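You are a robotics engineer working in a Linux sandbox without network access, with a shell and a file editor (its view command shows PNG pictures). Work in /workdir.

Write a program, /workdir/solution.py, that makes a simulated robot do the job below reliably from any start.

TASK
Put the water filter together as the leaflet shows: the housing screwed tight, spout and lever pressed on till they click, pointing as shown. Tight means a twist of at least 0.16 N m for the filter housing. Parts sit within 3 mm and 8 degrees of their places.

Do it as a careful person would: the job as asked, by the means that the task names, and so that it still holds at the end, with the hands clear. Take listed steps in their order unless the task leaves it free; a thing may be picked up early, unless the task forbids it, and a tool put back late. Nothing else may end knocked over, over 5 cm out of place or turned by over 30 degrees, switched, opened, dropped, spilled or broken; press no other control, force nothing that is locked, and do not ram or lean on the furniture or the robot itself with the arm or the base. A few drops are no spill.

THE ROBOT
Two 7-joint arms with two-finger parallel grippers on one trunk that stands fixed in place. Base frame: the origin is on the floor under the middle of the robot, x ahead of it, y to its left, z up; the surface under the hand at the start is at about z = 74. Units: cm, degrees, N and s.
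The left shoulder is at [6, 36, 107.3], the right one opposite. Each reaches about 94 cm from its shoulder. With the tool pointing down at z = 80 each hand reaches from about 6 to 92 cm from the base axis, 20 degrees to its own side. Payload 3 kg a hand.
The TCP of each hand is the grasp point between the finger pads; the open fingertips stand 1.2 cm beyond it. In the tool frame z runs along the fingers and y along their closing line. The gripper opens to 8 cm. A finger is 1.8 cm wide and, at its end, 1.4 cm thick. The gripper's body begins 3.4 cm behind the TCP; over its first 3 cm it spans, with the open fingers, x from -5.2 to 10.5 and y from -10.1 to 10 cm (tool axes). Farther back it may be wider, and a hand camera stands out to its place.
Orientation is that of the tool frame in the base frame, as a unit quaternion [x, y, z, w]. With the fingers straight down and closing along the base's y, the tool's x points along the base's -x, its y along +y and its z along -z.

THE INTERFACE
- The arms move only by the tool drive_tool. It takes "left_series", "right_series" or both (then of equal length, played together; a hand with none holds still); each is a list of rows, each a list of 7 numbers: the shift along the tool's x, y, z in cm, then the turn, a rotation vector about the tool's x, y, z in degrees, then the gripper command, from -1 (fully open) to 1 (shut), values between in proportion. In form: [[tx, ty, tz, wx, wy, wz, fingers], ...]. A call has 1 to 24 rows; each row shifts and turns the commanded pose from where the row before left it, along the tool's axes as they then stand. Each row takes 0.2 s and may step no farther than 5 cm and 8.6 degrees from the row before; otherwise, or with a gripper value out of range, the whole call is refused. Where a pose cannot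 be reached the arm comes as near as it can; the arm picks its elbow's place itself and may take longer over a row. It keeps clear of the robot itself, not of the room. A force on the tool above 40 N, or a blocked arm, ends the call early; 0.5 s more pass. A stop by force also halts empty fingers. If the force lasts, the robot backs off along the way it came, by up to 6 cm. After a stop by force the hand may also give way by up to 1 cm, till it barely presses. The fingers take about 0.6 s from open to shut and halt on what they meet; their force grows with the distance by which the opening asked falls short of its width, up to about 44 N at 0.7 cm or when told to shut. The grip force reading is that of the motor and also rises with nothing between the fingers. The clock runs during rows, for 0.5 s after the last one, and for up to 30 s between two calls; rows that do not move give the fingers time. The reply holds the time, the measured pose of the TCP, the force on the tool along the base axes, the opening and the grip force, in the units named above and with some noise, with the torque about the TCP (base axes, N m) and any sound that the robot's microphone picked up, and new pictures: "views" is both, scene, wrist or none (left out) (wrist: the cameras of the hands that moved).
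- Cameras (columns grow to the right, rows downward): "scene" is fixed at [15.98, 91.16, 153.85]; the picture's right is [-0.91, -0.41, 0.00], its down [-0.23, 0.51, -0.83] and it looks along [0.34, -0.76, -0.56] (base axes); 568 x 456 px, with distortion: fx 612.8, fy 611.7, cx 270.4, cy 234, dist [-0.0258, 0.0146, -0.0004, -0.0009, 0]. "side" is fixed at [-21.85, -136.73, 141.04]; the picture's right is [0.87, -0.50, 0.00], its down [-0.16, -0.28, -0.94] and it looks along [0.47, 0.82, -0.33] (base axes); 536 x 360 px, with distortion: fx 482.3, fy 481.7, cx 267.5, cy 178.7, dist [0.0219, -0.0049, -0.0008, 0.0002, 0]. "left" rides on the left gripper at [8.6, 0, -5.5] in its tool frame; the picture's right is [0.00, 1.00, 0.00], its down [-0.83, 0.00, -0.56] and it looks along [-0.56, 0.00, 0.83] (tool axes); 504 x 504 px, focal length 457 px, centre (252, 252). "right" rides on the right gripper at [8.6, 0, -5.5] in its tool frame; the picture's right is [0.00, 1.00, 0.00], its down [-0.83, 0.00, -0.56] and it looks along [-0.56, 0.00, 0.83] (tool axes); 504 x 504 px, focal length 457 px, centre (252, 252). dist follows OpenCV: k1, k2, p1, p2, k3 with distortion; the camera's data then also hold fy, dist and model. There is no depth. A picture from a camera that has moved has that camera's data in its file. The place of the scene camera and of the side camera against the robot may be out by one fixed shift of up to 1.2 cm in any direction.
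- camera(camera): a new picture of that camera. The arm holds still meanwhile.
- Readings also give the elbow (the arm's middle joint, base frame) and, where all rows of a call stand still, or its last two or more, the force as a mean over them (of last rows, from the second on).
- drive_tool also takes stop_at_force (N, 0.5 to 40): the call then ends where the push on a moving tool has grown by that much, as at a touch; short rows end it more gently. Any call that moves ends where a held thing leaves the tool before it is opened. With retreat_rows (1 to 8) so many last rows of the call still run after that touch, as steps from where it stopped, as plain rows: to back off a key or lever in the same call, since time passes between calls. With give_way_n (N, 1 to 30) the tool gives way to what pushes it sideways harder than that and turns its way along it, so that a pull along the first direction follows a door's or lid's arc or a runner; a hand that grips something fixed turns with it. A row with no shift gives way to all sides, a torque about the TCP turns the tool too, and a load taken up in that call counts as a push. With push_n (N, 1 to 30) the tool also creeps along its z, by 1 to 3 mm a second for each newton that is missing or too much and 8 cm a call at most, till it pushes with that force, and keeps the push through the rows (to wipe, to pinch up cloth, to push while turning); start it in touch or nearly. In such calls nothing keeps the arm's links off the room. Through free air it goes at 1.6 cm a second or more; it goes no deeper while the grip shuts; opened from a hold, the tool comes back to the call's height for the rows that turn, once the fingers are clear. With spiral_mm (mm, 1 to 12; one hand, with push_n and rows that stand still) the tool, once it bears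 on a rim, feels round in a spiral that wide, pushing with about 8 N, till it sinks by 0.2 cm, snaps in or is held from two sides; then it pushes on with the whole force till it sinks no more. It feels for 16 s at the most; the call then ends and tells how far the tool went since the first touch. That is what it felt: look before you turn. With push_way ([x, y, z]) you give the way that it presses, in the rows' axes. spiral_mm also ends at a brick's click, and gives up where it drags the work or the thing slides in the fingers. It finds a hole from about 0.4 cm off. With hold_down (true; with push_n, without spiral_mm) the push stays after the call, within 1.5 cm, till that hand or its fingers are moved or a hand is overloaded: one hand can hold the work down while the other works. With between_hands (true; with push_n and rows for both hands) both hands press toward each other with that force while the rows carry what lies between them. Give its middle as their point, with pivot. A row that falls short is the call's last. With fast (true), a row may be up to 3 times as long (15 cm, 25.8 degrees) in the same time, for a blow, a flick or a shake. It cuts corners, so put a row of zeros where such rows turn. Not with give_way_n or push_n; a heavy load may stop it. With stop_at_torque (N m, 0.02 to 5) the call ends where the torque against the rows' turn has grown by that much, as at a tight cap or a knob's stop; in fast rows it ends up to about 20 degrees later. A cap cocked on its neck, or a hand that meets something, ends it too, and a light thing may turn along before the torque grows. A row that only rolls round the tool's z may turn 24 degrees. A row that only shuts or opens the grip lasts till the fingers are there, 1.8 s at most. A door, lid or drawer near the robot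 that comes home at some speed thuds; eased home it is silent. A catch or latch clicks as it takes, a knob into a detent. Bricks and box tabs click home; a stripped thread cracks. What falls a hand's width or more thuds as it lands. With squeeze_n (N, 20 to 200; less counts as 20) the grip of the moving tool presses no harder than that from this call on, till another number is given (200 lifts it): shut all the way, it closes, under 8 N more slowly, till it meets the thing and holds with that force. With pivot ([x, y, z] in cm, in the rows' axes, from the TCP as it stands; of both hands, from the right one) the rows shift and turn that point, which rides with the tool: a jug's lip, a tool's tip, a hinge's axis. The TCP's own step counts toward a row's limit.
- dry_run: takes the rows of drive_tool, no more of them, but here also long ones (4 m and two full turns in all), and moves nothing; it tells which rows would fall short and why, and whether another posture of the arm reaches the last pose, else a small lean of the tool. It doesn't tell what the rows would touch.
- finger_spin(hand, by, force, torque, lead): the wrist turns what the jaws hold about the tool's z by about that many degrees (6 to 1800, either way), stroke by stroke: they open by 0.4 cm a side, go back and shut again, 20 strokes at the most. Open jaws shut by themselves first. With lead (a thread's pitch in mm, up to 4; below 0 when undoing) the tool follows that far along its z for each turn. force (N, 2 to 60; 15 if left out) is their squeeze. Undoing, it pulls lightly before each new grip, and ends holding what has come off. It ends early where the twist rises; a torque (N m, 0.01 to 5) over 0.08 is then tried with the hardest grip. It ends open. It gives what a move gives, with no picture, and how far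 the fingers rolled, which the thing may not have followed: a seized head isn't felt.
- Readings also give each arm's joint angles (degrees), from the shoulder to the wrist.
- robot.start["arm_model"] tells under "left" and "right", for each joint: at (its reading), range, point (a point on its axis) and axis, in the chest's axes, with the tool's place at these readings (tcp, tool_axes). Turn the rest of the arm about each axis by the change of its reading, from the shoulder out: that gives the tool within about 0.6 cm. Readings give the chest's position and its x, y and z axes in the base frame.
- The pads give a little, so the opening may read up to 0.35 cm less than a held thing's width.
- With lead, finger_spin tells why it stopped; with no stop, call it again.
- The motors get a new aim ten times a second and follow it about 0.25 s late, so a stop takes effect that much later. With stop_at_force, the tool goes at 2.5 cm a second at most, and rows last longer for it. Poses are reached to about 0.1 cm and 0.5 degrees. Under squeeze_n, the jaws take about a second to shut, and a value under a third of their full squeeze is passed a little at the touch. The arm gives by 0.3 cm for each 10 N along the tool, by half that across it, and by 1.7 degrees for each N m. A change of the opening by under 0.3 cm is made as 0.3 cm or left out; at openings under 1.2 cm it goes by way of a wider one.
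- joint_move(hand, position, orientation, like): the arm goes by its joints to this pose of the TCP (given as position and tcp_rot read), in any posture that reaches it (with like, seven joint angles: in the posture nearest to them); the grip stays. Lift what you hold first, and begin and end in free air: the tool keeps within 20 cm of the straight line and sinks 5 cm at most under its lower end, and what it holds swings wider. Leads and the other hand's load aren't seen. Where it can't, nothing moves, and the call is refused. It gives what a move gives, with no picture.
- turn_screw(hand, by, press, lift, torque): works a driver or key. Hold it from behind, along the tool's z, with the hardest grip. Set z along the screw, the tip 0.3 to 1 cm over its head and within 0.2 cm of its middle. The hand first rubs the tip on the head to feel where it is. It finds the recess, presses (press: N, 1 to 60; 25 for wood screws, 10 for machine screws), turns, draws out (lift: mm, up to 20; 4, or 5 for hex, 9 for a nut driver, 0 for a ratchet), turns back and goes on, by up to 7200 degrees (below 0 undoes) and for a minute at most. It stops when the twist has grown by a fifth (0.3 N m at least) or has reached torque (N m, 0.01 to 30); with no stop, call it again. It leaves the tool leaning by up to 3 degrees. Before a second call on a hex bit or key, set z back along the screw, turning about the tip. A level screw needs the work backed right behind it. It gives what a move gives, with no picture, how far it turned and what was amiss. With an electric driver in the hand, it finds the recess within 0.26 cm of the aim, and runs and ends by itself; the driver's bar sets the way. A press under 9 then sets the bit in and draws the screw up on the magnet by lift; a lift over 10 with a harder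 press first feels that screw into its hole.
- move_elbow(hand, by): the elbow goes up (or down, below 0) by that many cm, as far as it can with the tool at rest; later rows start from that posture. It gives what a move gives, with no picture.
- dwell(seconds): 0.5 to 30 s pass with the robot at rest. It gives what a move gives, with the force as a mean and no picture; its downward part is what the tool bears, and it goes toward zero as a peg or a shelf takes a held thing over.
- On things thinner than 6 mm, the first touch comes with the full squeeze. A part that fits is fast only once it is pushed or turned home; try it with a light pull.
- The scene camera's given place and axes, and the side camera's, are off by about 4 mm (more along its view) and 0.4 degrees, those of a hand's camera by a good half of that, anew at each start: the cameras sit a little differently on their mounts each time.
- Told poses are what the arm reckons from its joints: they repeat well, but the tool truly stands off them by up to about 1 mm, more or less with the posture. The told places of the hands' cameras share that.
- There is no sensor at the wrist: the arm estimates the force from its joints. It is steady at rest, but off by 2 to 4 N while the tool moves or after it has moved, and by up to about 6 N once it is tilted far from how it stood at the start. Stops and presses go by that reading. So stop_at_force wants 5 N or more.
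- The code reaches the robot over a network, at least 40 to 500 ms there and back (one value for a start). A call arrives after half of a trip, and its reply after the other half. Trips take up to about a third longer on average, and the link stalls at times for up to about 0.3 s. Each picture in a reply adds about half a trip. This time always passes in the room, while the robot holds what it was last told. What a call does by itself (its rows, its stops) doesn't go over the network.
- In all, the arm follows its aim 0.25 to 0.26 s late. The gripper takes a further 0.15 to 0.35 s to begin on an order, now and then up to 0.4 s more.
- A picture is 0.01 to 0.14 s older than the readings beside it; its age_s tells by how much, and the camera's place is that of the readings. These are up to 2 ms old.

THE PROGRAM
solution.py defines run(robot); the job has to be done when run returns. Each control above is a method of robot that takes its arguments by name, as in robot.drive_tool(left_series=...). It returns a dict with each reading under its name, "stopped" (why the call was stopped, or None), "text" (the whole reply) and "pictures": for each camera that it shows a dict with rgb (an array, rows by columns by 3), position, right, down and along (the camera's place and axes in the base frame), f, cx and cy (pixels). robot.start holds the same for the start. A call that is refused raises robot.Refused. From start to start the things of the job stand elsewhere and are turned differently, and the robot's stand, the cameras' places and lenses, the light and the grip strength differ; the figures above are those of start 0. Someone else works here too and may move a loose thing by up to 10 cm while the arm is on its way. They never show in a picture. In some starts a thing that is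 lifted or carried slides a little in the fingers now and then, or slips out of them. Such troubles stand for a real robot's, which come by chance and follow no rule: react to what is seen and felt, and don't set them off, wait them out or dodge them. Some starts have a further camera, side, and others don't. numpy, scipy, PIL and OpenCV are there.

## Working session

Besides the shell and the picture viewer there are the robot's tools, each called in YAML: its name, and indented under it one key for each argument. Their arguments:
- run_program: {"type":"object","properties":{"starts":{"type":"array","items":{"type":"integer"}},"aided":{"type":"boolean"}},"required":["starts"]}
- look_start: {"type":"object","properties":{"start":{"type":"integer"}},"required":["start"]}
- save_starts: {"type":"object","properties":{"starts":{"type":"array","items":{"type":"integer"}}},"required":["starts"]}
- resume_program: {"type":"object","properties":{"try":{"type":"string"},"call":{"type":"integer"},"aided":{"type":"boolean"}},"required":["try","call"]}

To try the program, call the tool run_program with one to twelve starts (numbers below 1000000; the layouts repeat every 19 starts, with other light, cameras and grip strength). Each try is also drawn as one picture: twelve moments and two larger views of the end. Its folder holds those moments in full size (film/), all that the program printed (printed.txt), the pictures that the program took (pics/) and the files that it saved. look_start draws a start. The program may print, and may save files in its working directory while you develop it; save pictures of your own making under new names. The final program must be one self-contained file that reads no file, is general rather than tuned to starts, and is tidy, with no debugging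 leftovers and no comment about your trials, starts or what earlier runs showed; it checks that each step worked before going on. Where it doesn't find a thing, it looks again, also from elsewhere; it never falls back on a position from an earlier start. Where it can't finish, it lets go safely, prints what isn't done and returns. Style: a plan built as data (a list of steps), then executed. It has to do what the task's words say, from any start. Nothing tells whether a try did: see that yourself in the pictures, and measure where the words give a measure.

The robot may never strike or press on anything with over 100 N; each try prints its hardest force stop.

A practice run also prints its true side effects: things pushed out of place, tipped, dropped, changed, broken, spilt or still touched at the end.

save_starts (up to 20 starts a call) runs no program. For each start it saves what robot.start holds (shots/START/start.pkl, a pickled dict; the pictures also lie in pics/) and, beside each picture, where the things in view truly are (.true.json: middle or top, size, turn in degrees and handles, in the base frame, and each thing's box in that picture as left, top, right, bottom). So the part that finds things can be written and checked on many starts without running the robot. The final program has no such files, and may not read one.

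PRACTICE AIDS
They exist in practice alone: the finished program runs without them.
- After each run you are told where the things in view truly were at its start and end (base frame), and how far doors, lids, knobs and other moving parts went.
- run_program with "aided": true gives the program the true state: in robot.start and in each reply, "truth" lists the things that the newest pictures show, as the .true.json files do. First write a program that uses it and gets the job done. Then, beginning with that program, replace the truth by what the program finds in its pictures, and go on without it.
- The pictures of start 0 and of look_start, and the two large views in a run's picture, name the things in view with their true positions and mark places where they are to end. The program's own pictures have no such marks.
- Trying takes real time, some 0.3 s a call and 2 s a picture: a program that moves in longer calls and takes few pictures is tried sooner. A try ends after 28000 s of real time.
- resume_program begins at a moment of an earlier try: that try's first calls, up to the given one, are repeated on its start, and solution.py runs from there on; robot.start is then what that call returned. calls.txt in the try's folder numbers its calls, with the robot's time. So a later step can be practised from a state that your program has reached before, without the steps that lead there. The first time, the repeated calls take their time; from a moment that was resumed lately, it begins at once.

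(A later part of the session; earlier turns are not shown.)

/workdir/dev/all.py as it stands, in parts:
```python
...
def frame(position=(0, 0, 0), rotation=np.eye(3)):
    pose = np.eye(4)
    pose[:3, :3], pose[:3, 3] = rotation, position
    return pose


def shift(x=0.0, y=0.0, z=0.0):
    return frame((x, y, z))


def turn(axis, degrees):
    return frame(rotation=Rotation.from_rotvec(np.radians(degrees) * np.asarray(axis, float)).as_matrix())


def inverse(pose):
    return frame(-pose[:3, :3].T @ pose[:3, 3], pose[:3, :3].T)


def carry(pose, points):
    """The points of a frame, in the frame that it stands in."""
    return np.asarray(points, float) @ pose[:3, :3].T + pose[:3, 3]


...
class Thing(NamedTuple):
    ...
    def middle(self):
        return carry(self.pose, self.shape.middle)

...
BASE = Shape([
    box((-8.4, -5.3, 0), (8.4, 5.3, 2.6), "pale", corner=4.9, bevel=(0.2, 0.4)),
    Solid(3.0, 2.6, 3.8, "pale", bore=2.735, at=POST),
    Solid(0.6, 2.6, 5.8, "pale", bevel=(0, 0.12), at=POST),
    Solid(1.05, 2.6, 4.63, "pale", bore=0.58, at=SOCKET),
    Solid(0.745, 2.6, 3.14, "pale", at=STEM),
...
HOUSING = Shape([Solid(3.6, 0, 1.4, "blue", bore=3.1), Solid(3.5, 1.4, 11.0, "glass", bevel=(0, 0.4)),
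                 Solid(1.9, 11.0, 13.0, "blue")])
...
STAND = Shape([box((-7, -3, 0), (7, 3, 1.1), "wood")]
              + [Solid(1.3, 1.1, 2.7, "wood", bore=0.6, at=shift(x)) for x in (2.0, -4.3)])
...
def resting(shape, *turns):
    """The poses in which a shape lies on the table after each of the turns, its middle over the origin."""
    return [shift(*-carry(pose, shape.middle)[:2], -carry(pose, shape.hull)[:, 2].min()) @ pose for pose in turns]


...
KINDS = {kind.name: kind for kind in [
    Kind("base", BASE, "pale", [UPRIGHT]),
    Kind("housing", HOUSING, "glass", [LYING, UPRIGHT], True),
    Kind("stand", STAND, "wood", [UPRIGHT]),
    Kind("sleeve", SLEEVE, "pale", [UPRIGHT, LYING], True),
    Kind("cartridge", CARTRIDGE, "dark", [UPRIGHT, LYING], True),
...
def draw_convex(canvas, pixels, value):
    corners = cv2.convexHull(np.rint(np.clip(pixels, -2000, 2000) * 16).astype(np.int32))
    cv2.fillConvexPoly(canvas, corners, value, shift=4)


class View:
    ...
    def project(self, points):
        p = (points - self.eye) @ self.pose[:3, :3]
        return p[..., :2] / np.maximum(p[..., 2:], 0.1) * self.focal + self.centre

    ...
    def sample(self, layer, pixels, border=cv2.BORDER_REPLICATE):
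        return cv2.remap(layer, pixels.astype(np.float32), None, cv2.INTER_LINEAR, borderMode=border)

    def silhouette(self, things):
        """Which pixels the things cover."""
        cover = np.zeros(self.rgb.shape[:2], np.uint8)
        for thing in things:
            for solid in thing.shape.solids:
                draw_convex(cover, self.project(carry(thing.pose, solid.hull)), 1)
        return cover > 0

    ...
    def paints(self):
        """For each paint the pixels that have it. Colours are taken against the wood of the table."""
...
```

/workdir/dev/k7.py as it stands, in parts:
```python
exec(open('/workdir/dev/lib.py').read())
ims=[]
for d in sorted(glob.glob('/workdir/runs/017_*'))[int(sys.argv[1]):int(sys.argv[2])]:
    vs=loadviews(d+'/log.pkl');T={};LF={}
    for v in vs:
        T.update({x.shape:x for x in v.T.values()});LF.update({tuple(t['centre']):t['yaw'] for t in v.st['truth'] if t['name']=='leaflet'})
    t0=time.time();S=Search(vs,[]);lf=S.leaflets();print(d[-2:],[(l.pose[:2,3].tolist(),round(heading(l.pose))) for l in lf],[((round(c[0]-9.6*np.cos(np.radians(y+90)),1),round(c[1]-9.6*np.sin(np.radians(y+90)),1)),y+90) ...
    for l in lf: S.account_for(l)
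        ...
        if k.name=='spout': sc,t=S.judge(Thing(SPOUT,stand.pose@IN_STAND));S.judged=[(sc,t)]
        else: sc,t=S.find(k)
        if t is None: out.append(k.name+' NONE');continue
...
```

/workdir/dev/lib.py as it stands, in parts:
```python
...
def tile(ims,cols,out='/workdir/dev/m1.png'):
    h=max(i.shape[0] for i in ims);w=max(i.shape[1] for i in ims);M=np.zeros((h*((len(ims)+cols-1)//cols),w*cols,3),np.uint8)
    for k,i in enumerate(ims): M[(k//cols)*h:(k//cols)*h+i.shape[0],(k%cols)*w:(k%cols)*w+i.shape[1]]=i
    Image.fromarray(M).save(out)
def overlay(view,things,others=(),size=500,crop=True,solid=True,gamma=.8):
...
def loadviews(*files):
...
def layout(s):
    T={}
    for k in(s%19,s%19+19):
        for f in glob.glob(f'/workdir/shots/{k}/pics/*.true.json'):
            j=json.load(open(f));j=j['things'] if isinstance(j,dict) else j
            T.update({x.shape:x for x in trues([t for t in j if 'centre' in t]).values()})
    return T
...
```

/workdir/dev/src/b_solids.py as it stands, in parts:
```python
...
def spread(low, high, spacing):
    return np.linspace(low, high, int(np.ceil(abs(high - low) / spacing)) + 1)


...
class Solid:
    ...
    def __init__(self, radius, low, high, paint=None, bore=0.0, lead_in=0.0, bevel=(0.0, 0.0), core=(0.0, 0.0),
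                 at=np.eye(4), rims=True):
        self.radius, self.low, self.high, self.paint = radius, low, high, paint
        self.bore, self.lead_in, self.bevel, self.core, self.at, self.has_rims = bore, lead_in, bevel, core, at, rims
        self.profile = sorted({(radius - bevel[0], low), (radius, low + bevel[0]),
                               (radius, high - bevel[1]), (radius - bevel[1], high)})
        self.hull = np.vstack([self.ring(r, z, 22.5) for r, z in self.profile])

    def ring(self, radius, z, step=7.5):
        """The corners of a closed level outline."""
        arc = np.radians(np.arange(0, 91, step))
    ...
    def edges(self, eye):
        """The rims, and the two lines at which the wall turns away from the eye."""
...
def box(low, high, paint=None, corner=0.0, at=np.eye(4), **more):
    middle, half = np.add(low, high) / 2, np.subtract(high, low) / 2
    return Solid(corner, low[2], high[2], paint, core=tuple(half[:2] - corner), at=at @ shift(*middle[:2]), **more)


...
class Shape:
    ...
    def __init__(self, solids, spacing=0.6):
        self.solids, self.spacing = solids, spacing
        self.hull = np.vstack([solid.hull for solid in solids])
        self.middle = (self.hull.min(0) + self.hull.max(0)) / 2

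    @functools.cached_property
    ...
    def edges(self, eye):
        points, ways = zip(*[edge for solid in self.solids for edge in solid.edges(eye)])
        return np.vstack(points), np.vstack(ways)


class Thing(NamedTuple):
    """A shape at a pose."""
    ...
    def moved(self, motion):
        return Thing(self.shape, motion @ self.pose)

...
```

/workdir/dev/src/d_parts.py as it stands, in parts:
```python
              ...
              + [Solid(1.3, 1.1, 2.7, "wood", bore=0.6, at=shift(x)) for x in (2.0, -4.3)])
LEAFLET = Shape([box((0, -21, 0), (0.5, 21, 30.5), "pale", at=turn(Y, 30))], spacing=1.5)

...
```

View /workdir/dev/m1.png

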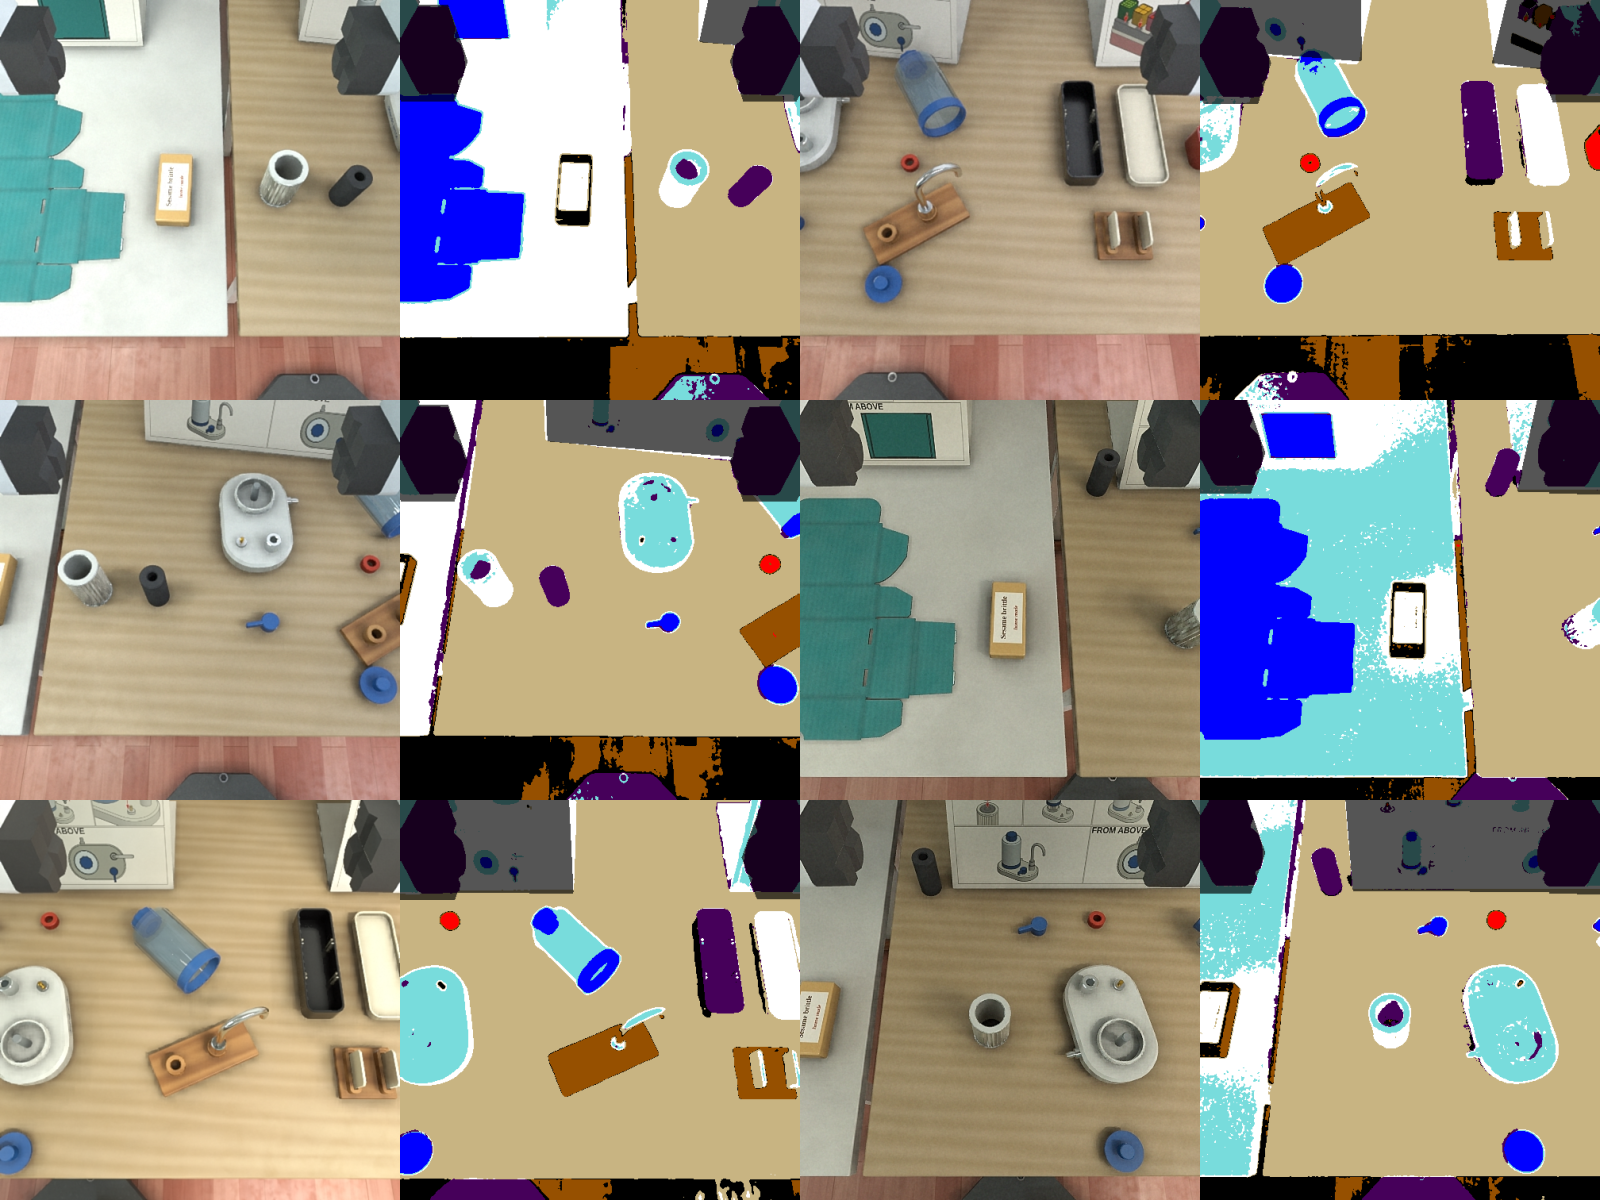

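```bash
cd /workdir/dev; cat > src/f_find.py <<'E'


# ---------------------------------------------------------------- finding things

CELL = 0.5
GROUND = np.stack(np.meshgrid(spread(15, 110, CELL), spread(-75, 75, CELL), [TABLE], indexing="ij"), -1)[:, :, 0]
ON_TABLE = np.array([0.4, 0.4, 0.1, 0.3, 0.3, 4.0])


def blurred(layer, width):
    return cv2.GaussianBlur(layer.astype(np.float32), (0, 0), width / CELL)


def about_middle(thing, motion):
    return thing.moved(frame(thing.middle) @ motion @ frame(-thing.middle))


class Search:
    """Looks through some views for things, leaving out the pixels that known things account for."""

    def __init__(self, views, known):
        self.views, self.known = views, list(known)
        self.open = [~view.silhouette(self.known + view.in_front) for view in views]

    def account_for(self, thing):
        self.known.append(thing)
        self.open = [mask & ~view.silhouette([thing]) for view, mask in zip(self.views, self.open)]

    def from_above(self, paint, height):
        """For each cell, at a height over the table: in how many views it has the paint, and how many show it."""
        counts = 0
        for view, mask in zip(self.views, self.open):
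            layers = np.dstack([view.paints[paint] & mask, mask]).astype(np.float32)
            counts = counts + view.sample(layers, view.project(GROUND + height * Z), cv2.BORDER_CONSTANT)
        return counts[..., 0], counts[..., 1]

    def likeness(self, thing):
        """The share of the silhouette that has the right paint, less the share of its halo that has it too."""
        tally = np.zeros(4)
        for view, mask in zip(self.views, self.open):
            scale, corners = view.scale(thing.middle), view.project(thing.hull)
            halo = int(0.7 * scale) + 1
            low, high = np.clip([corners.min(0) - halo, corners.max(0) + halo + 1], 0, view.size).astype(int)
            if (high <= low).any():
                continue
            window = np.s_[low[1]:high[1], low[0]:high[0]]
            covers, holes = {}, np.zeros(mask[window].shape, np.uint8)
            for solid in thing.shape.solids:
                cover = covers.setdefault(solid.paint, np.zeros_like(holes))
                draw_convex(cover, view.project(carry(thing.pose, solid.hull)) - low, 1)
                if solid.bore and solid.paint == "pale":
                    draw_convex(holes, view.project(carry(thing.pose, solid.mouth)) - low, 1)
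            inside = np.max(list(covers.values()), axis=0)
            around = (cv2.dilate(inside, np.ones((2 * halo + 1,) * 2)) > inside) & mask[window]
            inside = (inside > holes) & mask[window]
            right = np.any([view.paints[paint][window] & (cover > 0) for paint, cover in covers.items()], axis=0)
            stray = np.any([view.paints[paint][window] for paint in covers], axis=0)
            tally += np.array([np.count_nonzero(c) for c in (right & inside, inside, stray & around, around)]) / scale ** 2
        return tally[0] / (tally[1] + 0.3) - 0.7 * tally[2] / (tally[3] + 0.3)

    def spots(self, kind, rest, area):
        """The few places in the area with a patch of the kind's paint and size."""
        hull = carry(rest, kind.shape.hull)
        width = np.sqrt(np.prod(np.ptp(hull[:, :2], axis=0))) / 2
        painted, shown = self.from_above(kind.paint, hull[:, 2].max() * 0.55)
        share = [blurred(painted, w) / (blurred(shown, w) + 0.1) for w in (0.5 * width, 1.5 * width)]
        patch = share[0] - share[1]
        peaks = np.argwhere((patch == cv2.dilate(patch, np.ones((7, 7)))) & (patch > 0.08) & area)
        return [GROUND[i, j] for i, j in peaks[np.argsort(-patch[tuple(peaks.T)])][:5]]

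    def climb(self, thing, turns):
        """Shift and turn the thing on the table while that makes it more like the pictures."""
        best = self.likeness(thing)
        for step in (1.0, 1.0, 0.5, 0.5, 0.25):
            for move in [shift(step), shift(0, step)] + [turn(Z, 12 * step)] * turns:
                for trial in (about_middle(thing, move), about_middle(thing, inverse(move))):
                    score = self.likeness(trial)
                    if score > best:
                        best, thing = score, trial
                        break
        return best, thing

    def judge(self, thing, doubt=ON_TABLE):
        """Fit the thing to the edges. Gives a score, which is about 1.5 for a true find, and the thing."""
        thing, support = fit(thing, self.views, self.known, doubt)
        return self.likeness(thing) + support, thing

    def find(self, kind, area):
        """The score and the place of the likeliest thing of this kind in the area."""
        judged = [(0.0, None)]
        for number, rest in enumerate(resting(kind.shape, *kind.tips)):
            turns = not (kind.round and abs(rest[2, 2]) > 0.99)
            guesses = []
            for spot in self.spots(kind, rest, area):
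                yaws = range(0, 360, 30) if turns else [0]
                things = [Thing(kind.shape, frame(spot) @ turn(Z, yaw) @ rest) for yaw in yaws]
                guesses.append(max(((self.likeness(thing), thing) for thing in things), key=first))
            for _, guess in sorted(guesses, key=first)[-2:]:
                for yaw in (0, 180)[:1 + turns]:
                    score, thing = self.judge(self.climb(about_middle(guess, turn(Z, yaw)), turns)[1])
                    judged.append((score - 0.08 * (number > 0), thing))
        self.judged = judged
        return max(judged, key=first)

    def table_top(self):
        """The cells within the edges of the table."""
        wood, shown = self.from_above("table", 0)
        sure = cv2.morphologyEx((wood > 0.75 * shown + 0.1).astype(np.uint8), cv2.MORPH_OPEN, np.ones((5, 5)))
        _, labels, stats, _ = cv2.connectedComponentsWithStats(sure)
        top = np.zeros_like(sure)
        large = np.flatnonzero(stats[:, cv2.CC_STAT_AREA] * CELL ** 2 > 200)[1:]
        draw_convex(top, np.argwhere(np.isin(labels, large))[:, ::-1], 1)
        return top > 0

    def leaflets(self):
        """The leaflets: paper that rises behind a long straight foot on the table."""
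        (table, shown), (paper, _) = self.from_above("table", 0), self.from_above("pale", 0)
        table, paper = [(layer / (shown + 1e-3)).astype(np.float32) for layer in (table, paper)]
        foot = np.roll(table, 2, 0) * np.roll(paper, -2, 0) * np.roll(paper, -6, 0)
        foot -= 0.5 * np.roll(table, -2, 0) + 0.5 * np.roll(table, -6, 0)
        yaws, steps, lengths = range(-14, 15), spread(-21, 21, CELL), []
        for yaw in yaws:
            line = np.zeros((len(steps),) * 2, np.float32)
            cells = carry(turn(Z, yaw), np.outer(steps, Y))[:, :2] / CELL + len(steps) // 2
            np.add.at(line, tuple(np.rint(cells).astype(int).T), CELL)
            lengths.append(cv2.filter2D(foot, -1, line, borderType=cv2.BORDER_CONSTANT) - 0.03 * abs(yaw))
        lengths, found = np.array(lengths), []
        while lengths.max() > 7:
            k, i, j = np.unravel_index(lengths.argmax(), lengths.shape)
            found.append(Thing(LEAFLET, frame(GROUND[i, j]) @ turn(Z, yaws[k])))
            lengths[:, :, max(j - len(steps), 0):j + len(steps)] = 0
        return found
E
python - <<'E'
s=open('/workdir/dev/src/b_solids.py').read()
s=s.replace('''self.profile])

    def ring''','''self.profile])
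        self.mouth = self.ring(bore, high, 22.5)

    def ring''')
open('/workdir/dev/src/b_solids.py','w').write(s)
s=open('/workdir/dev/k7.py').read()
s=s.replace("T={};LF={}","T=layout(int(d[-2:]));LF={}").replace("lf=S.leaflets();","top=S.table_top();lf=S.leaflets();").replace("S.find(k)","S.find(k,top)").replace("round(c[0]-9.6*np.cos(np.radians(y+90)),1),round(c[1]-9.6*np.sin(np.radians(y+90)),1)","round(float(c[0]-9.6*np.cos(np.radians(y+90))),1),round(float(c[1]-9.6*np.sin(np.radians(y+90))),1)")
open('/workdir/dev/k7.py','w').write(s)
E
python k7.py 0 6 > o1.txt & python k7.py 6 12 > o2.txt; wait; cat o1.txt o2.txt
```

```text
38 [([79.5, -5.5], -6), ([73.5, -69.5], -9)] []
    base 1.61/1.37 e0.12 a0 | housi 1.46/0.78 e0.11 a0 | stand 1.41/1.25 e0.36 a0 | sleev 1.33/1.10 e78.62 a90 BAD | cartr 1.70/0.99 e0.20 a0 | stopp 1.67/0.76 e0.17 a0 | lever 1.50/1.39 e0.11 a0 | seal 1.55/1.01 e0.11 a0 | spout 1.27/0.00 e0.22 a4 6.9
39 [([67.0, -8.5], 1), ([93.5, 34.0], 2), ([65.0, -65.0], -2)] [((67.1, -8.5), 2.0)]
    base 1.64/1.38 e0.04 a0 | housi 1.50/0.73 e0.08 a0 | stand 1.48/1.35 e0.18 a0 | sleev 1.09/1.07 e76.50 a90 BAD | cartr 1.70/0.98 e0.03 a0 | stopp 1.70/0.76 e0.19 a0 | lever 1.56/1.44 e0.07 a1 | seal 1.59/1.00 e0.10 a0 | spout 1.47/0.00 e0.17 a2 6.3
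40 [([79.5, -0.5], 0), ([80.0, -65.0], 0)] [((79.6, -0.8), 1.0)]
    base 1.64/1.39 e0.11 a0 | housi 1.47/0.74 e0.11 a0 | stand 1.50/1.35 e0.10 a0 | sleev 1.34/1.22 e80.67 a90 BAD | cartr 1.72/0.93 e0.11 a0 | stopp 1.67/0.83 e0.14 a0 | lever 1.53/1.39 e0.14 a0 | seal 1.58/0.91 e0.12 a0 | spout 1.36/0.00 e0.22 a1 6.7
41 [([72.5, 7.5], -3), ([70.0, -55.5], 0)] [((73.1, 7.5), -3.0)]
    base 1.58/1.35 e0.09 a0 | housi 1.46/0.64 e0.20 a0 | stand 1.44/1.28 e0.27 a0 | sleev 1.24/1.10 e79.06 a90 BAD | cartr 1.68/0.95 e0.07 a0 | stopp 1.71/0.65 e0.08 a0 | lever 1.54/1.43 e0.14 a0 | seal 1.57/0.98 e0.15 a0 | spout 1.27/0.00 e0.15 a0 7.1
42 [([81.0, -15.0], 0), ([78.0, -70.0], -9)] []
    base 1.58/1.38 e0.12 a0 | housi 1.46/0.72 e0.15 a0 | stand 1.47/1.35 e0.27 a1 | sleev 1.34/1.15 e17.62 a90 BAD | cartr 1.67/0.98 e0.09 a0 | stopp 1.66/0.79 e0.16 a0 | lever 1.51/1.40 e0.18 a0 | seal 1.56/1.09 e0.15 a0 | spout 1.34/0.00 e0.24 a0 7.2
43 [([67.0, -8.5], -6), ([70.0, -65.0], 0)] [((67.2, -8.5), -5.0)]
    base 1.63/1.38 e0.09 a0 | housi 1.43/1.09 e0.18 a0 | stand 1.53/1.38 e0.17 a0 | sleev 1.38/1.09 e92.03 a90 BAD | cartr 1.64/0.95 e0.24 a0 | stopp 1.68/0.84 e0.20 a0 | lever 1.54/1.43 e0.08 a0 | seal 1.58/1.01 e0.18 a0 | spout 1.43/0.00 e0.15 a0 7.8
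44 [([82.5, 3.0], -1), ([39.0, 54.5], 0), ([80.0, -65.0], -1)] []
    base 1.60/1.36 e0.09 a0 | housi 1.44/0.59 e0.07 a0 | stand 1.49/1.36 e0.14 a1 | sleev 1.34/1.17 e63.27 a90 BAD | cartr 1.70/0.88 e0.22 a0 | stopp 1.65/0.76 e0.07 a0 | lever 1.55/1.49 e0.18 a0 | seal 1.56/0.97 e0.18 a0 | spout 1.25/0.00 e0.16 a0 7.4
45 [([71.0, -7.5], 0)] []
    base 1.64/1.44 e0.18 a0 | housi 1.48/0.63 e0.15 a0 | stand 1.37/1.19 e0.33 a0 | sleev 1.49/1.13 e49.32 a0 BAD | cartr 1.72/0.99 e0.08 a0 | stopp 1.69/0.89 e0.24 a0 | lever 1.54/1.10 e0.20 a0 | seal 1.62/0.00 e0.21 a0 | spout 1.31/0.00 e0.19 a0 6.8
46 [([72.0, 8.5], 4), ([70.5, -55.0], 0)] [((72.2, 8.1), 4.0)]
    base 1.50/1.27 e0.18 a0 | housi 1.43/1.13 e0.16 a0 | stand 1.43/1.30 e0.19 a1 | sleev 1.18/0.97 e29.96 a0 BAD | cartr 1.62/0.90 e0.17 a0 | stopp 1.70/0.68 e0.22 a0 | lever 1.54/1.47 e0.20 a0 | seal 1.53/0.89 e0.17 a0 | spout 1.27/0.00 e0.25 a1 7.0
47 [([68.0, 11.5], -1), ([94.0, -31.5], 0), ([65.0, -74.5], 0)] [((65.8, -60.0), 0.0), ((68.0, 11.8), -2.0)]
    base 1.59/1.36 e0.18 a1 | housi 1.40/0.65 e0.15 a0 | stand 1.43/1.27 e0.28 a0 | sleev 1.34/1.10 e89.83 a90 BAD | cartr 1.66/0.89 e0.10 a0 | stopp 1.64/0.71 e0.17 a0 | lever 1.21/1.20 e0.80 a49 BAD | seal 1.60/0.87 e0.13 a0 | spout 1.36/0.00 e0.23 a1 7.5
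48 [([75.0, -5.5], -1), ([75.0, -65.0], -1)] [((75.2, -5.2), -3.0)]
    base 1.57/1.34 e0.06 a0 | housi 1.47/0.71 e0.10 a1 | stand 1.45/1.32 e0.17 a1 | sleev 1.39/1.31 e40.81 a0 BAD | cartr 1.68/0.97 e0.06 a0 | stopp 1.66/0.71 e0.11 a0 | lever 1.34/1.26 e0.25 a10 BAD | seal 1.56/1.06 e0.11 a0 | spout 1.53/0.00 e0.09 a1 6.6
49 [([66.0, 2.0], 4), ([93.5, -41.0], 1)] [((66.6, 2.0), 3.0)]
    base 1.62/1.38 e0.21 a0 | housi 1.44/0.66 e0.21 a0 | stand 1.56/1.39 e0.15 a1 | sleev 1.15/1.07 e76.58 a90 BAD | cartr 1.67/0.95 e0.27 a0 | stopp 1.68/0.71 e0.15 a0 | lever 1.58/1.49 e0.18 a1 | seal 1.54/0.62 e0.07 a0 | spout 1.39/0.00 e0.21 a1 7.4
```

```bash
cd /workdir/dev; cat > k8.py <<'E'
exec(open('/workdir/dev/lib.py').read())
ims=[]
for s in(38,42,45,46,48,47):
    vs=loadviews(f'017_start{s}');S=Search(vs,[]);top=S.table_top();T=layout(s)
    for l in S.leaflets(): S.account_for(l)
    for k in(BASE,HOUSING,STAND): S.account_for(S.judge(T[k])[1])
    sc,t=S.find(KINDS['lever' if s==47 else 'sleeve'],top);tr=T[t.shape];print(s,sc,t.middle,tr.middle,S.judge(tr)[0],S.likeness(tr),[(round(a,2),x.middle[:2].round(),round(S.likeness(x),2)) for a,x in S.judged[1:]])
    v=min(vs,key=lambda v:np.abs(v.project(t.middle)-250).max());ims.append(overlay(v,[t],size=400))
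    w,sh=S.from_above('table',0);m=np.dstack([top*120,w/(sh+.01)*255,(sh<.1)*120]).astype(np.uint8)[::-1,::-1];ims.append(cv2.resize(m,(400,254)))
tile(ims,4)
E
python k8.py
```

```text
38 1.3338747424335136 [ 83.193 -50.915  76.506] [53.6 21.9 78.2] 1.6820552416233887 0.8941005369836652 [(np.float64(0.82), array([ 66., -55.]), np.float64(0.52)), (np.float64(1.1), array([ 85., -51.]), np.float64(0.72)), (np.float64(1.04), array([ 64., -54.]), np.float64(0.67)), (np.float64(1.04), array([ 64., -54.]), np.float64(0.67)), (np.float64(1.25), array([ 85., -51.]), np.float64(0.84)), (np.float64(1.33), array([ 83., -51.]), np.float64(0.87))]
42 1.3387275076619565 [90.885  4.06  76.425] [79.4 17.3 78.2] 1.6244433878231983 0.9189424093808057 [(np.float64(0.99), array([ 83., -52.]), np.float64(0.45)), (np.float64(0.92), array([ 71., -53.]), np.float64(0.51)), (np.float64(1.15), array([ 86., -51.]), np.float64(0.83)), (np.float64(1.15), array([ 86., -51.]), np.float64(0.83)), (np.float64(1.1), array([93.,  4.]), np.float64(0.8)), (np.float64(1.34), array([91.,  4.]), np.float64(0.82))]
45 1.4936026587119988 [ 83.437 -26.36   78.197] [47.2  7.1 78.2] 1.6614353991272406 0.899485542445126 [(np.float64(0.75), array([ 60., -60.]), np.float64(0.43)), (np.float64(1.49), array([ 83., -26.]), np.float64(0.8)), (np.float64(1.13), array([ 53., -59.]), np.float64(0.74)), (np.float64(1.12), array([ 53., -59.]), np.float64(0.72)), (np.float64(1.08), array([ 60., -59.]), np.float64(0.73)), (np.float64(0.96), array([ 60., -59.]), np.float64(0.62))]
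46 1.181597562107707 [85.118 -9.754 78.193] [57.6  2.1 78.2] 1.5942515028017241 0.8901999759379196 [(np.float64(0.89), array([ 52., -38.]), np.float64(0.6)), (np.float64(1.18), array([ 85., -10.]), np.float64(0.7)), (np.float64(0.97), array([ 83., -36.]), np.float64(0.7)), (np.float64(0.92), array([ 84., -36.]), np.float64(0.68)), (np.float64(0.97), array([ 61., -39.]), np.float64(0.66)), (np.float64(0.96), array([ 61., -39.]), np.float64(0.67))]
48 1.391339336655606 [85.795 12.923 78.166] [45.  11.8 78.2] 1.6147708353553987 0.9089449143111612 [(np.float64(1.09), array([ 61., -61.]), np.float64(0.64)), (np.float64(1.39), array([86., 13.]), np.float64(0.75)), (np.float64(1.08), array([86., 13.]), np.float64(0.69)), (np.float64(1.0), array([87., 13.]), np.float64(0.7)), (np.float64(1.25), array([ 60., -63.]), np.float64(0.72)), (np.float64(1.31), array([ 60., -63.]), np.float64(0.78))]
47 1.2108380675109376 [29.581 16.261 74.87 ] [30.3 16.6 74.9] 1.5621122482674346 0.7804954866966651 [(np.float64(1.2), array([30., 14.]), np.float64(0.65)), (np.float64(1.21), array([30., 16.]), np.float64(0.63)), (np.float64(0.81), array([ 50., -21.]), np.float64(0.46)), (np.float64(0.76), array([ 52., -20.]), np.float64(0.4)), (np.float64(1.09), array([30., 14.]), np.float64(0.65)), (np.float64(1.11), array([30., 16.]), np.float64(0.63)), (np.float64(0.7), array([ 52., -20.]), np.float64(0.45)), (np.float64(0.86), array([ 52., -20.]), np.float64(0.57))]
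```

View /workdir/dev/m1.png

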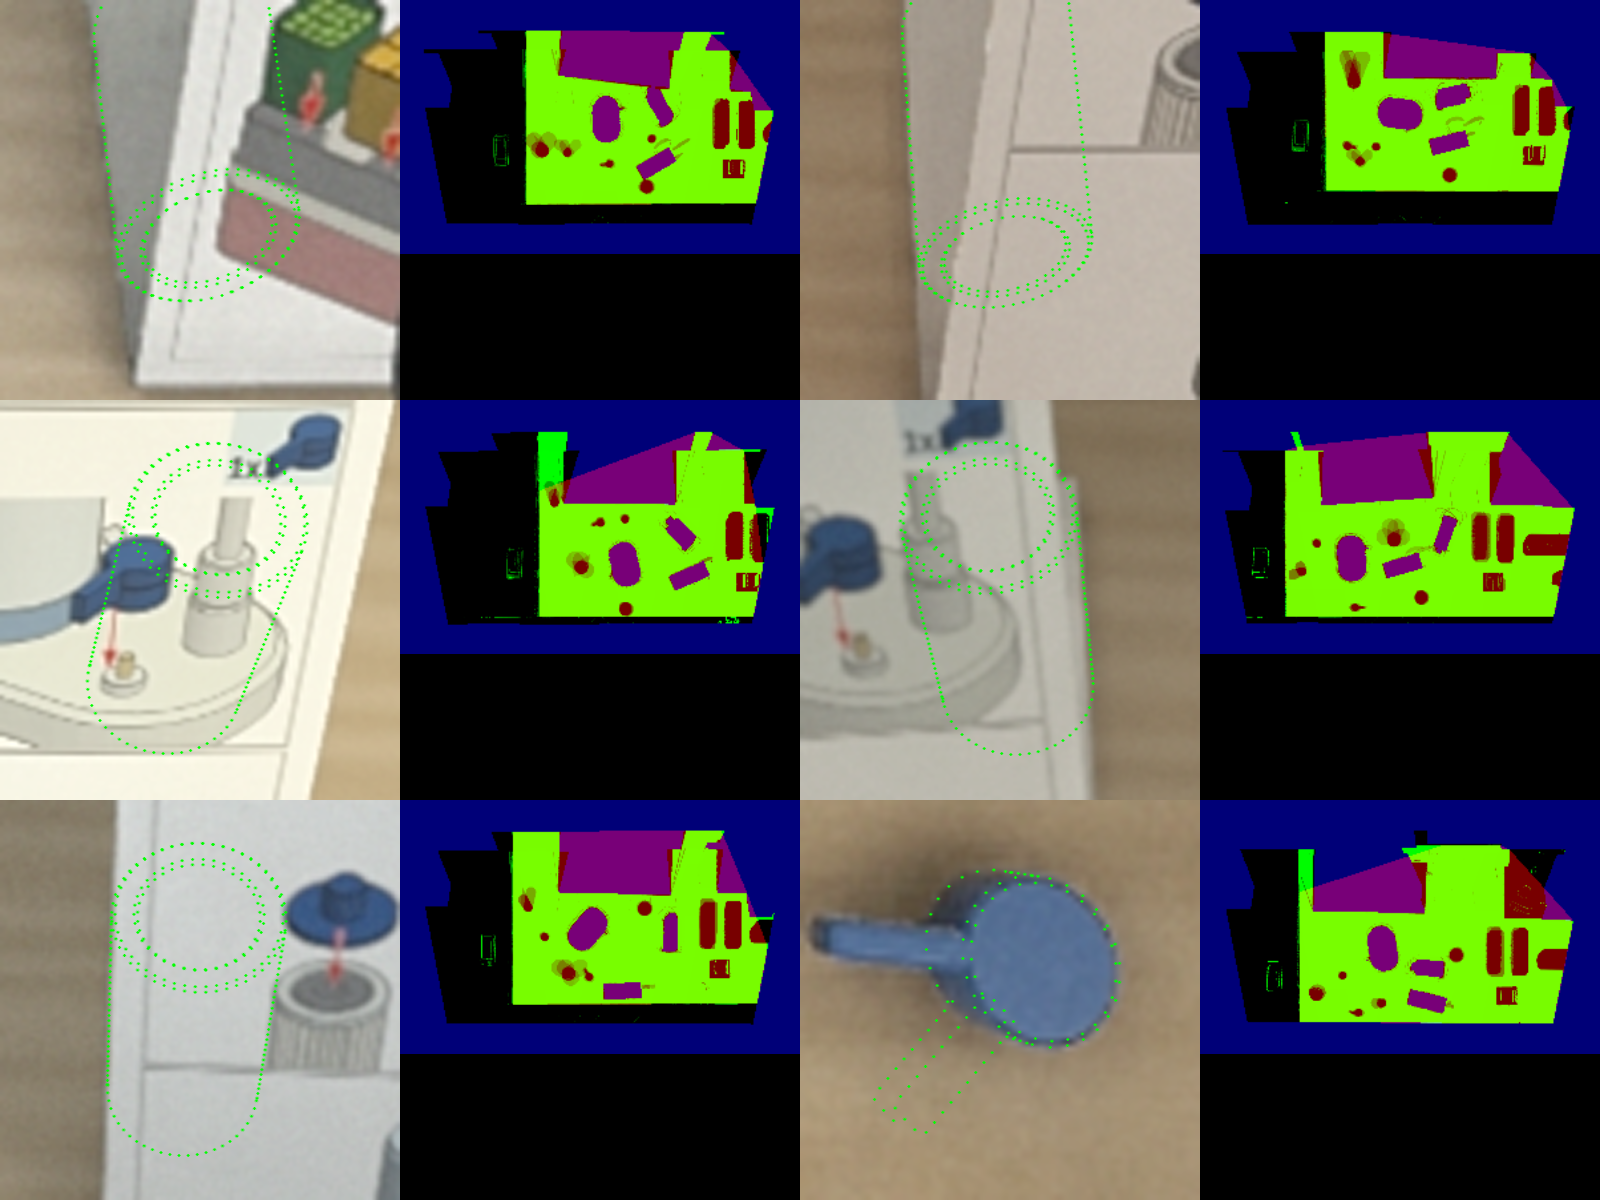

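```bash
cd /workdir/dev; python - <<'E'
def sub(f,a,b):
    s=open(f).read();assert a in s,(f,a);open(f,'w').write(s.replace(a,b))
sub('src/d_parts.py','box((0, -21, 0), (0.5, 21, 30.5), "pale", at=turn(Y, 30))','box((0, -22, 0), (10, 22, 30.5), "pale", at=turn(Y, 30))')
sub('src/b_solids.py','''        self.middle = (self.hull.min(0) + self.hull.max(0)) / 2
''','''        bulk = [np.prod(np.add(solid.core, solid.radius)) * (solid.high - solid.low) for solid in solids]
        self.middle = np.average([solid.hull.mean(0) for solid in solids], axis=0, weights=bulk)
''')
sub('src/f_find.py','& (patch > 0.08) & area)','& (patch > 0.08) & (shown > 0.9) & area)')
sub('src/f_find.py','])][:5]]','])][:8]]')
sub('src/f_find.py','''        tally = np.zeros(4)
''','''        tally, least = np.zeros(4), 0.7 * self.size(thing)
''')
sub('src/f_find.py','tally[0] / (tally[1] + 0.3)','tally[0] / max(tally[1], least)')
sub('src/f_find.py','''tally, least = np.zeros(4), 0.7 * self.size(thing)''','''tally, least = np.zeros(4), 0.3 * np.prod(np.sort(np.ptp(thing.shape.hull, axis=0))[:2])''')
E
python k7.py 0 6 > o1.txt & python k7.py 6 12 > o2.txt; wait; cat o1.txt o2.txt | grep base
```

```text
    base 1.61/1.37 e0.12 a0 | housi 1.46/1.17 e0.10 a0 | stand 1.41/1.25 e0.34 a0 | sleev 1.23/1.09 e76.12 a90 BAD | cartr 1.70/1.00 e0.24 a0 | stopp 1.67/0.76 e0.15 a0 | lever 1.50/1.39 e0.11 a0 | seal 1.56/1.11 e0.11 a0 | spout 1.28/0.00 e0.17 a4 7.0
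    base 1.64/1.38 e0.04 a0 | housi 1.50/0.74 e0.08 a0 | stand 1.47/1.35 e0.20 a0 | sleev 1.23/1.09 e76.83 a90 BAD | cartr 1.70/0.98 e0.13 a0 | stopp 1.70/0.76 e0.30 a0 | lever 1.57/1.45 e0.07 a1 | seal 1.61/1.01 e0.11 a0 | spout 1.36/0.00 e0.20 a3 6.6
    base 1.64/1.39 e0.10 a0 | housi 1.47/0.74 e0.12 a0 | stand 1.40/1.35 e0.53 a0 | sleev 1.35/1.20 e80.66 a90 BAD | cartr 1.72/0.93 e0.15 a0 | stopp 1.67/0.84 e0.10 a0 | lever 1.54/1.40 e0.14 a0 | seal 1.59/0.95 e0.08 a0 | spout 1.36/0.00 e0.21 a1 6.6
    base 1.58/1.35 e0.09 a0 | housi 1.46/0.61 e0.20 a0 | stand 1.44/1.28 e0.27 a0 | sleev 1.25/1.21 e79.04 a90 BAD | cartr 1.68/0.95 e0.16 a0 | stopp 1.72/0.66 e0.08 a0 | lever 1.30/1.23 e0.55 a133 BAD | seal 1.58/1.01 e0.20 a0 | spout 1.29/0.00 e0.15 a0 6.3
    base 1.58/1.37 e0.13 a0 | housi 1.46/0.72 e0.15 a0 | stand 1.47/1.35 e0.26 a1 | sleev 1.62/1.18 e0.29 a0 | cartr 1.67/0.99 e0.14 a0 | stopp 1.66/0.79 e0.16 a0 | lever 1.52/1.40 e0.18 a1 | seal 1.57/1.14 e0.20 a0 | spout 1.35/0.00 e0.25 a0 6.7
    base 1.63/1.38 e0.09 a0 | housi 1.43/1.09 e0.18 a0 | stand 1.53/1.38 e0.17 a0 | sleev 1.39/1.10 e92.04 a90 BAD | cartr 1.65/0.96 e0.18 a0 | stopp 1.69/0.85 e0.26 a0 | lever 1.55/1.43 e0.08 a0 | seal 1.59/1.04 e0.21 a0 | spout 1.47/0.00 e0.15 a0 6.9
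    base 1.60/1.36 e0.09 a0 | housi 1.44/0.59 e0.07 a0 | stand 1.50/1.36 e0.13 a1 | sleev 1.35/1.18 e63.27 a90 BAD | cartr 1.70/0.90 e0.23 a0 | stopp 1.66/0.76 e0.10 a0 | lever 1.56/1.49 e0.18 a0 | seal 1.57/1.02 e0.07 a0 | spout 1.26/0.00 e0.16 a0 7.5
    base 1.64/1.40 e0.17 a0 | housi 1.49/0.60 e0.16 a0 | stand 1.19/1.04 e0.12 a180 BAD | sleev 1.14/1.08 e66.28 a90 BAD | cartr 1.74/1.02 e0.18 a0 | stopp 1.70/0.90 e0.27 a0 | lever 1.55/1.41 e0.20 a0 | seal 1.63/0.00 e0.23 a0 | spout 0.24/0.00 e7.37 a176 BAD 6.5
    base 1.49/1.26 e0.18 a1 | housi 1.43/0.72 e0.15 a0 | stand 1.43/1.13 e0.18 a1 | sleev 1.18/1.16 e54.26 a90 BAD | cartr 1.63/0.90 e0.21 a0 | stopp 1.71/0.69 e0.28 a0 | lever 1.55/1.48 e0.19 a0 | seal 1.54/0.92 e0.24 a0 | spout 1.29/0.00 e0.26 a1 6.9
    base 1.59/1.36 e0.17 a1 | housi 1.40/0.65 e0.15 a0 | stand 1.43/1.15 e0.27 a0 | sleev 1.35/1.11 e89.93 a90 BAD | cartr 1.67/0.89 e0.14 a0 | stopp 1.65/0.71 e0.24 a0 | lever 1.57/1.52 e0.14 a0 | seal 1.61/0.92 e0.23 a0 | spout 1.40/0.00 e0.23 a1 7.3
    base 1.57/1.34 e0.05 a0 | housi 1.48/0.72 e0.11 a1 | stand 1.45/1.33 e0.18 a1 | sleev 1.32/1.14 e76.12 a90 BAD | cartr 1.69/0.98 e0.06 a0 | stopp 1.66/0.71 e0.09 a0 | lever 1.53/1.44 e0.12 a1 | seal 1.57/1.04 e0.08 a0 | spout 1.56/0.00 e0.08 a1 6.9
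    base 1.61/1.39 e0.21 a0 | housi 1.44/0.67 e0.21 a0 | stand 1.40/1.14 e0.48 a179 BAD | sleev 1.16/1.07 e76.67 a90 BAD | cartr 1.67/0.96 e0.25 a0 | stopp 1.69/0.71 e0.13 a0 | lever 1.59/1.50 e0.17 a1 | seal 1.55/0.66 e0.08 a0 | spout 0.30/0.00 e7.13 a178 BAD 5.9
```

```bash
cd /workdir/dev; cat > k8.py <<'E'
exec(open('/workdir/dev/lib.py').read())
ims=[]
for s in(38,39,45,49):
    vs=loadviews(f'017_start{s}');S=Search(vs,[]);top=S.table_top();T=layout(s)
    for l in S.leaflets(): S.account_for(l)
    for k in(BASE,HOUSING): S.account_for(S.judge(T[k])[1])
    for n in('stand','sleeve'):
        k=KINDS[n];r=resting(k.shape,*k.tips)[0];print(s,n,T[k.shape].middle[:2],np.array(S.spots(k,r,top))[:,:2].tolist())
    p,sh=S.from_above('pale',4.6);ims.append(cv2.resize(np.dstack([p/(sh+.01)*255]*2+[top*100]).astype(np.uint8)[::-1,::-1],None,fx=2,fy=2))
tile(ims,2)
E
python k8.py
```

```text
38 stand [ 48.732 -20.997] [[47.5, -19.5], [46.0, -49.5]]
38 sleeve [53.638 22.01 ] [[55.0, -53.0], [75.0, -22.0], [52.5, 20.5], [66.0, -53.0], [46.5, -47.5], [49.5, -23.0], [52.5, -27.5]]
39 stand [ 37.217 -21.562] [[37.0, -19.0], [36.5, -44.0]]
39 sleeve [55.862 27.601] [[49.5, -58.5], [45.5, -48.0], [57.0, -48.5], [54.5, 26.5], [37.5, -23.5], [36.5, -42.5], [38.0, -28.0], [27.5, 13.5]]
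45 stand [ 43.932 -33.311] [[43.0, -30.5], [41.0, -55.0]]
45 sleeve [47.2    6.983] [[70.5, -54.5], [50.0, -57.5], [46.5, 5.5], [61.5, -57.5], [48.5, -39.5], [44.5, -35.0], [41.5, -53.0]]
49 stand [ 47.831 -30.083] [[46.5, -28.5], [36.0, -49.5]]
49 sleeve [36.665 22.297] [[45.5, -53.0], [36.5, 20.5], [56.5, -53.0], [65.0, -60.0], [65.0, -49.5], [77.5, -49.5], [70.0, -49.5], [84.5, -55.5]]
```

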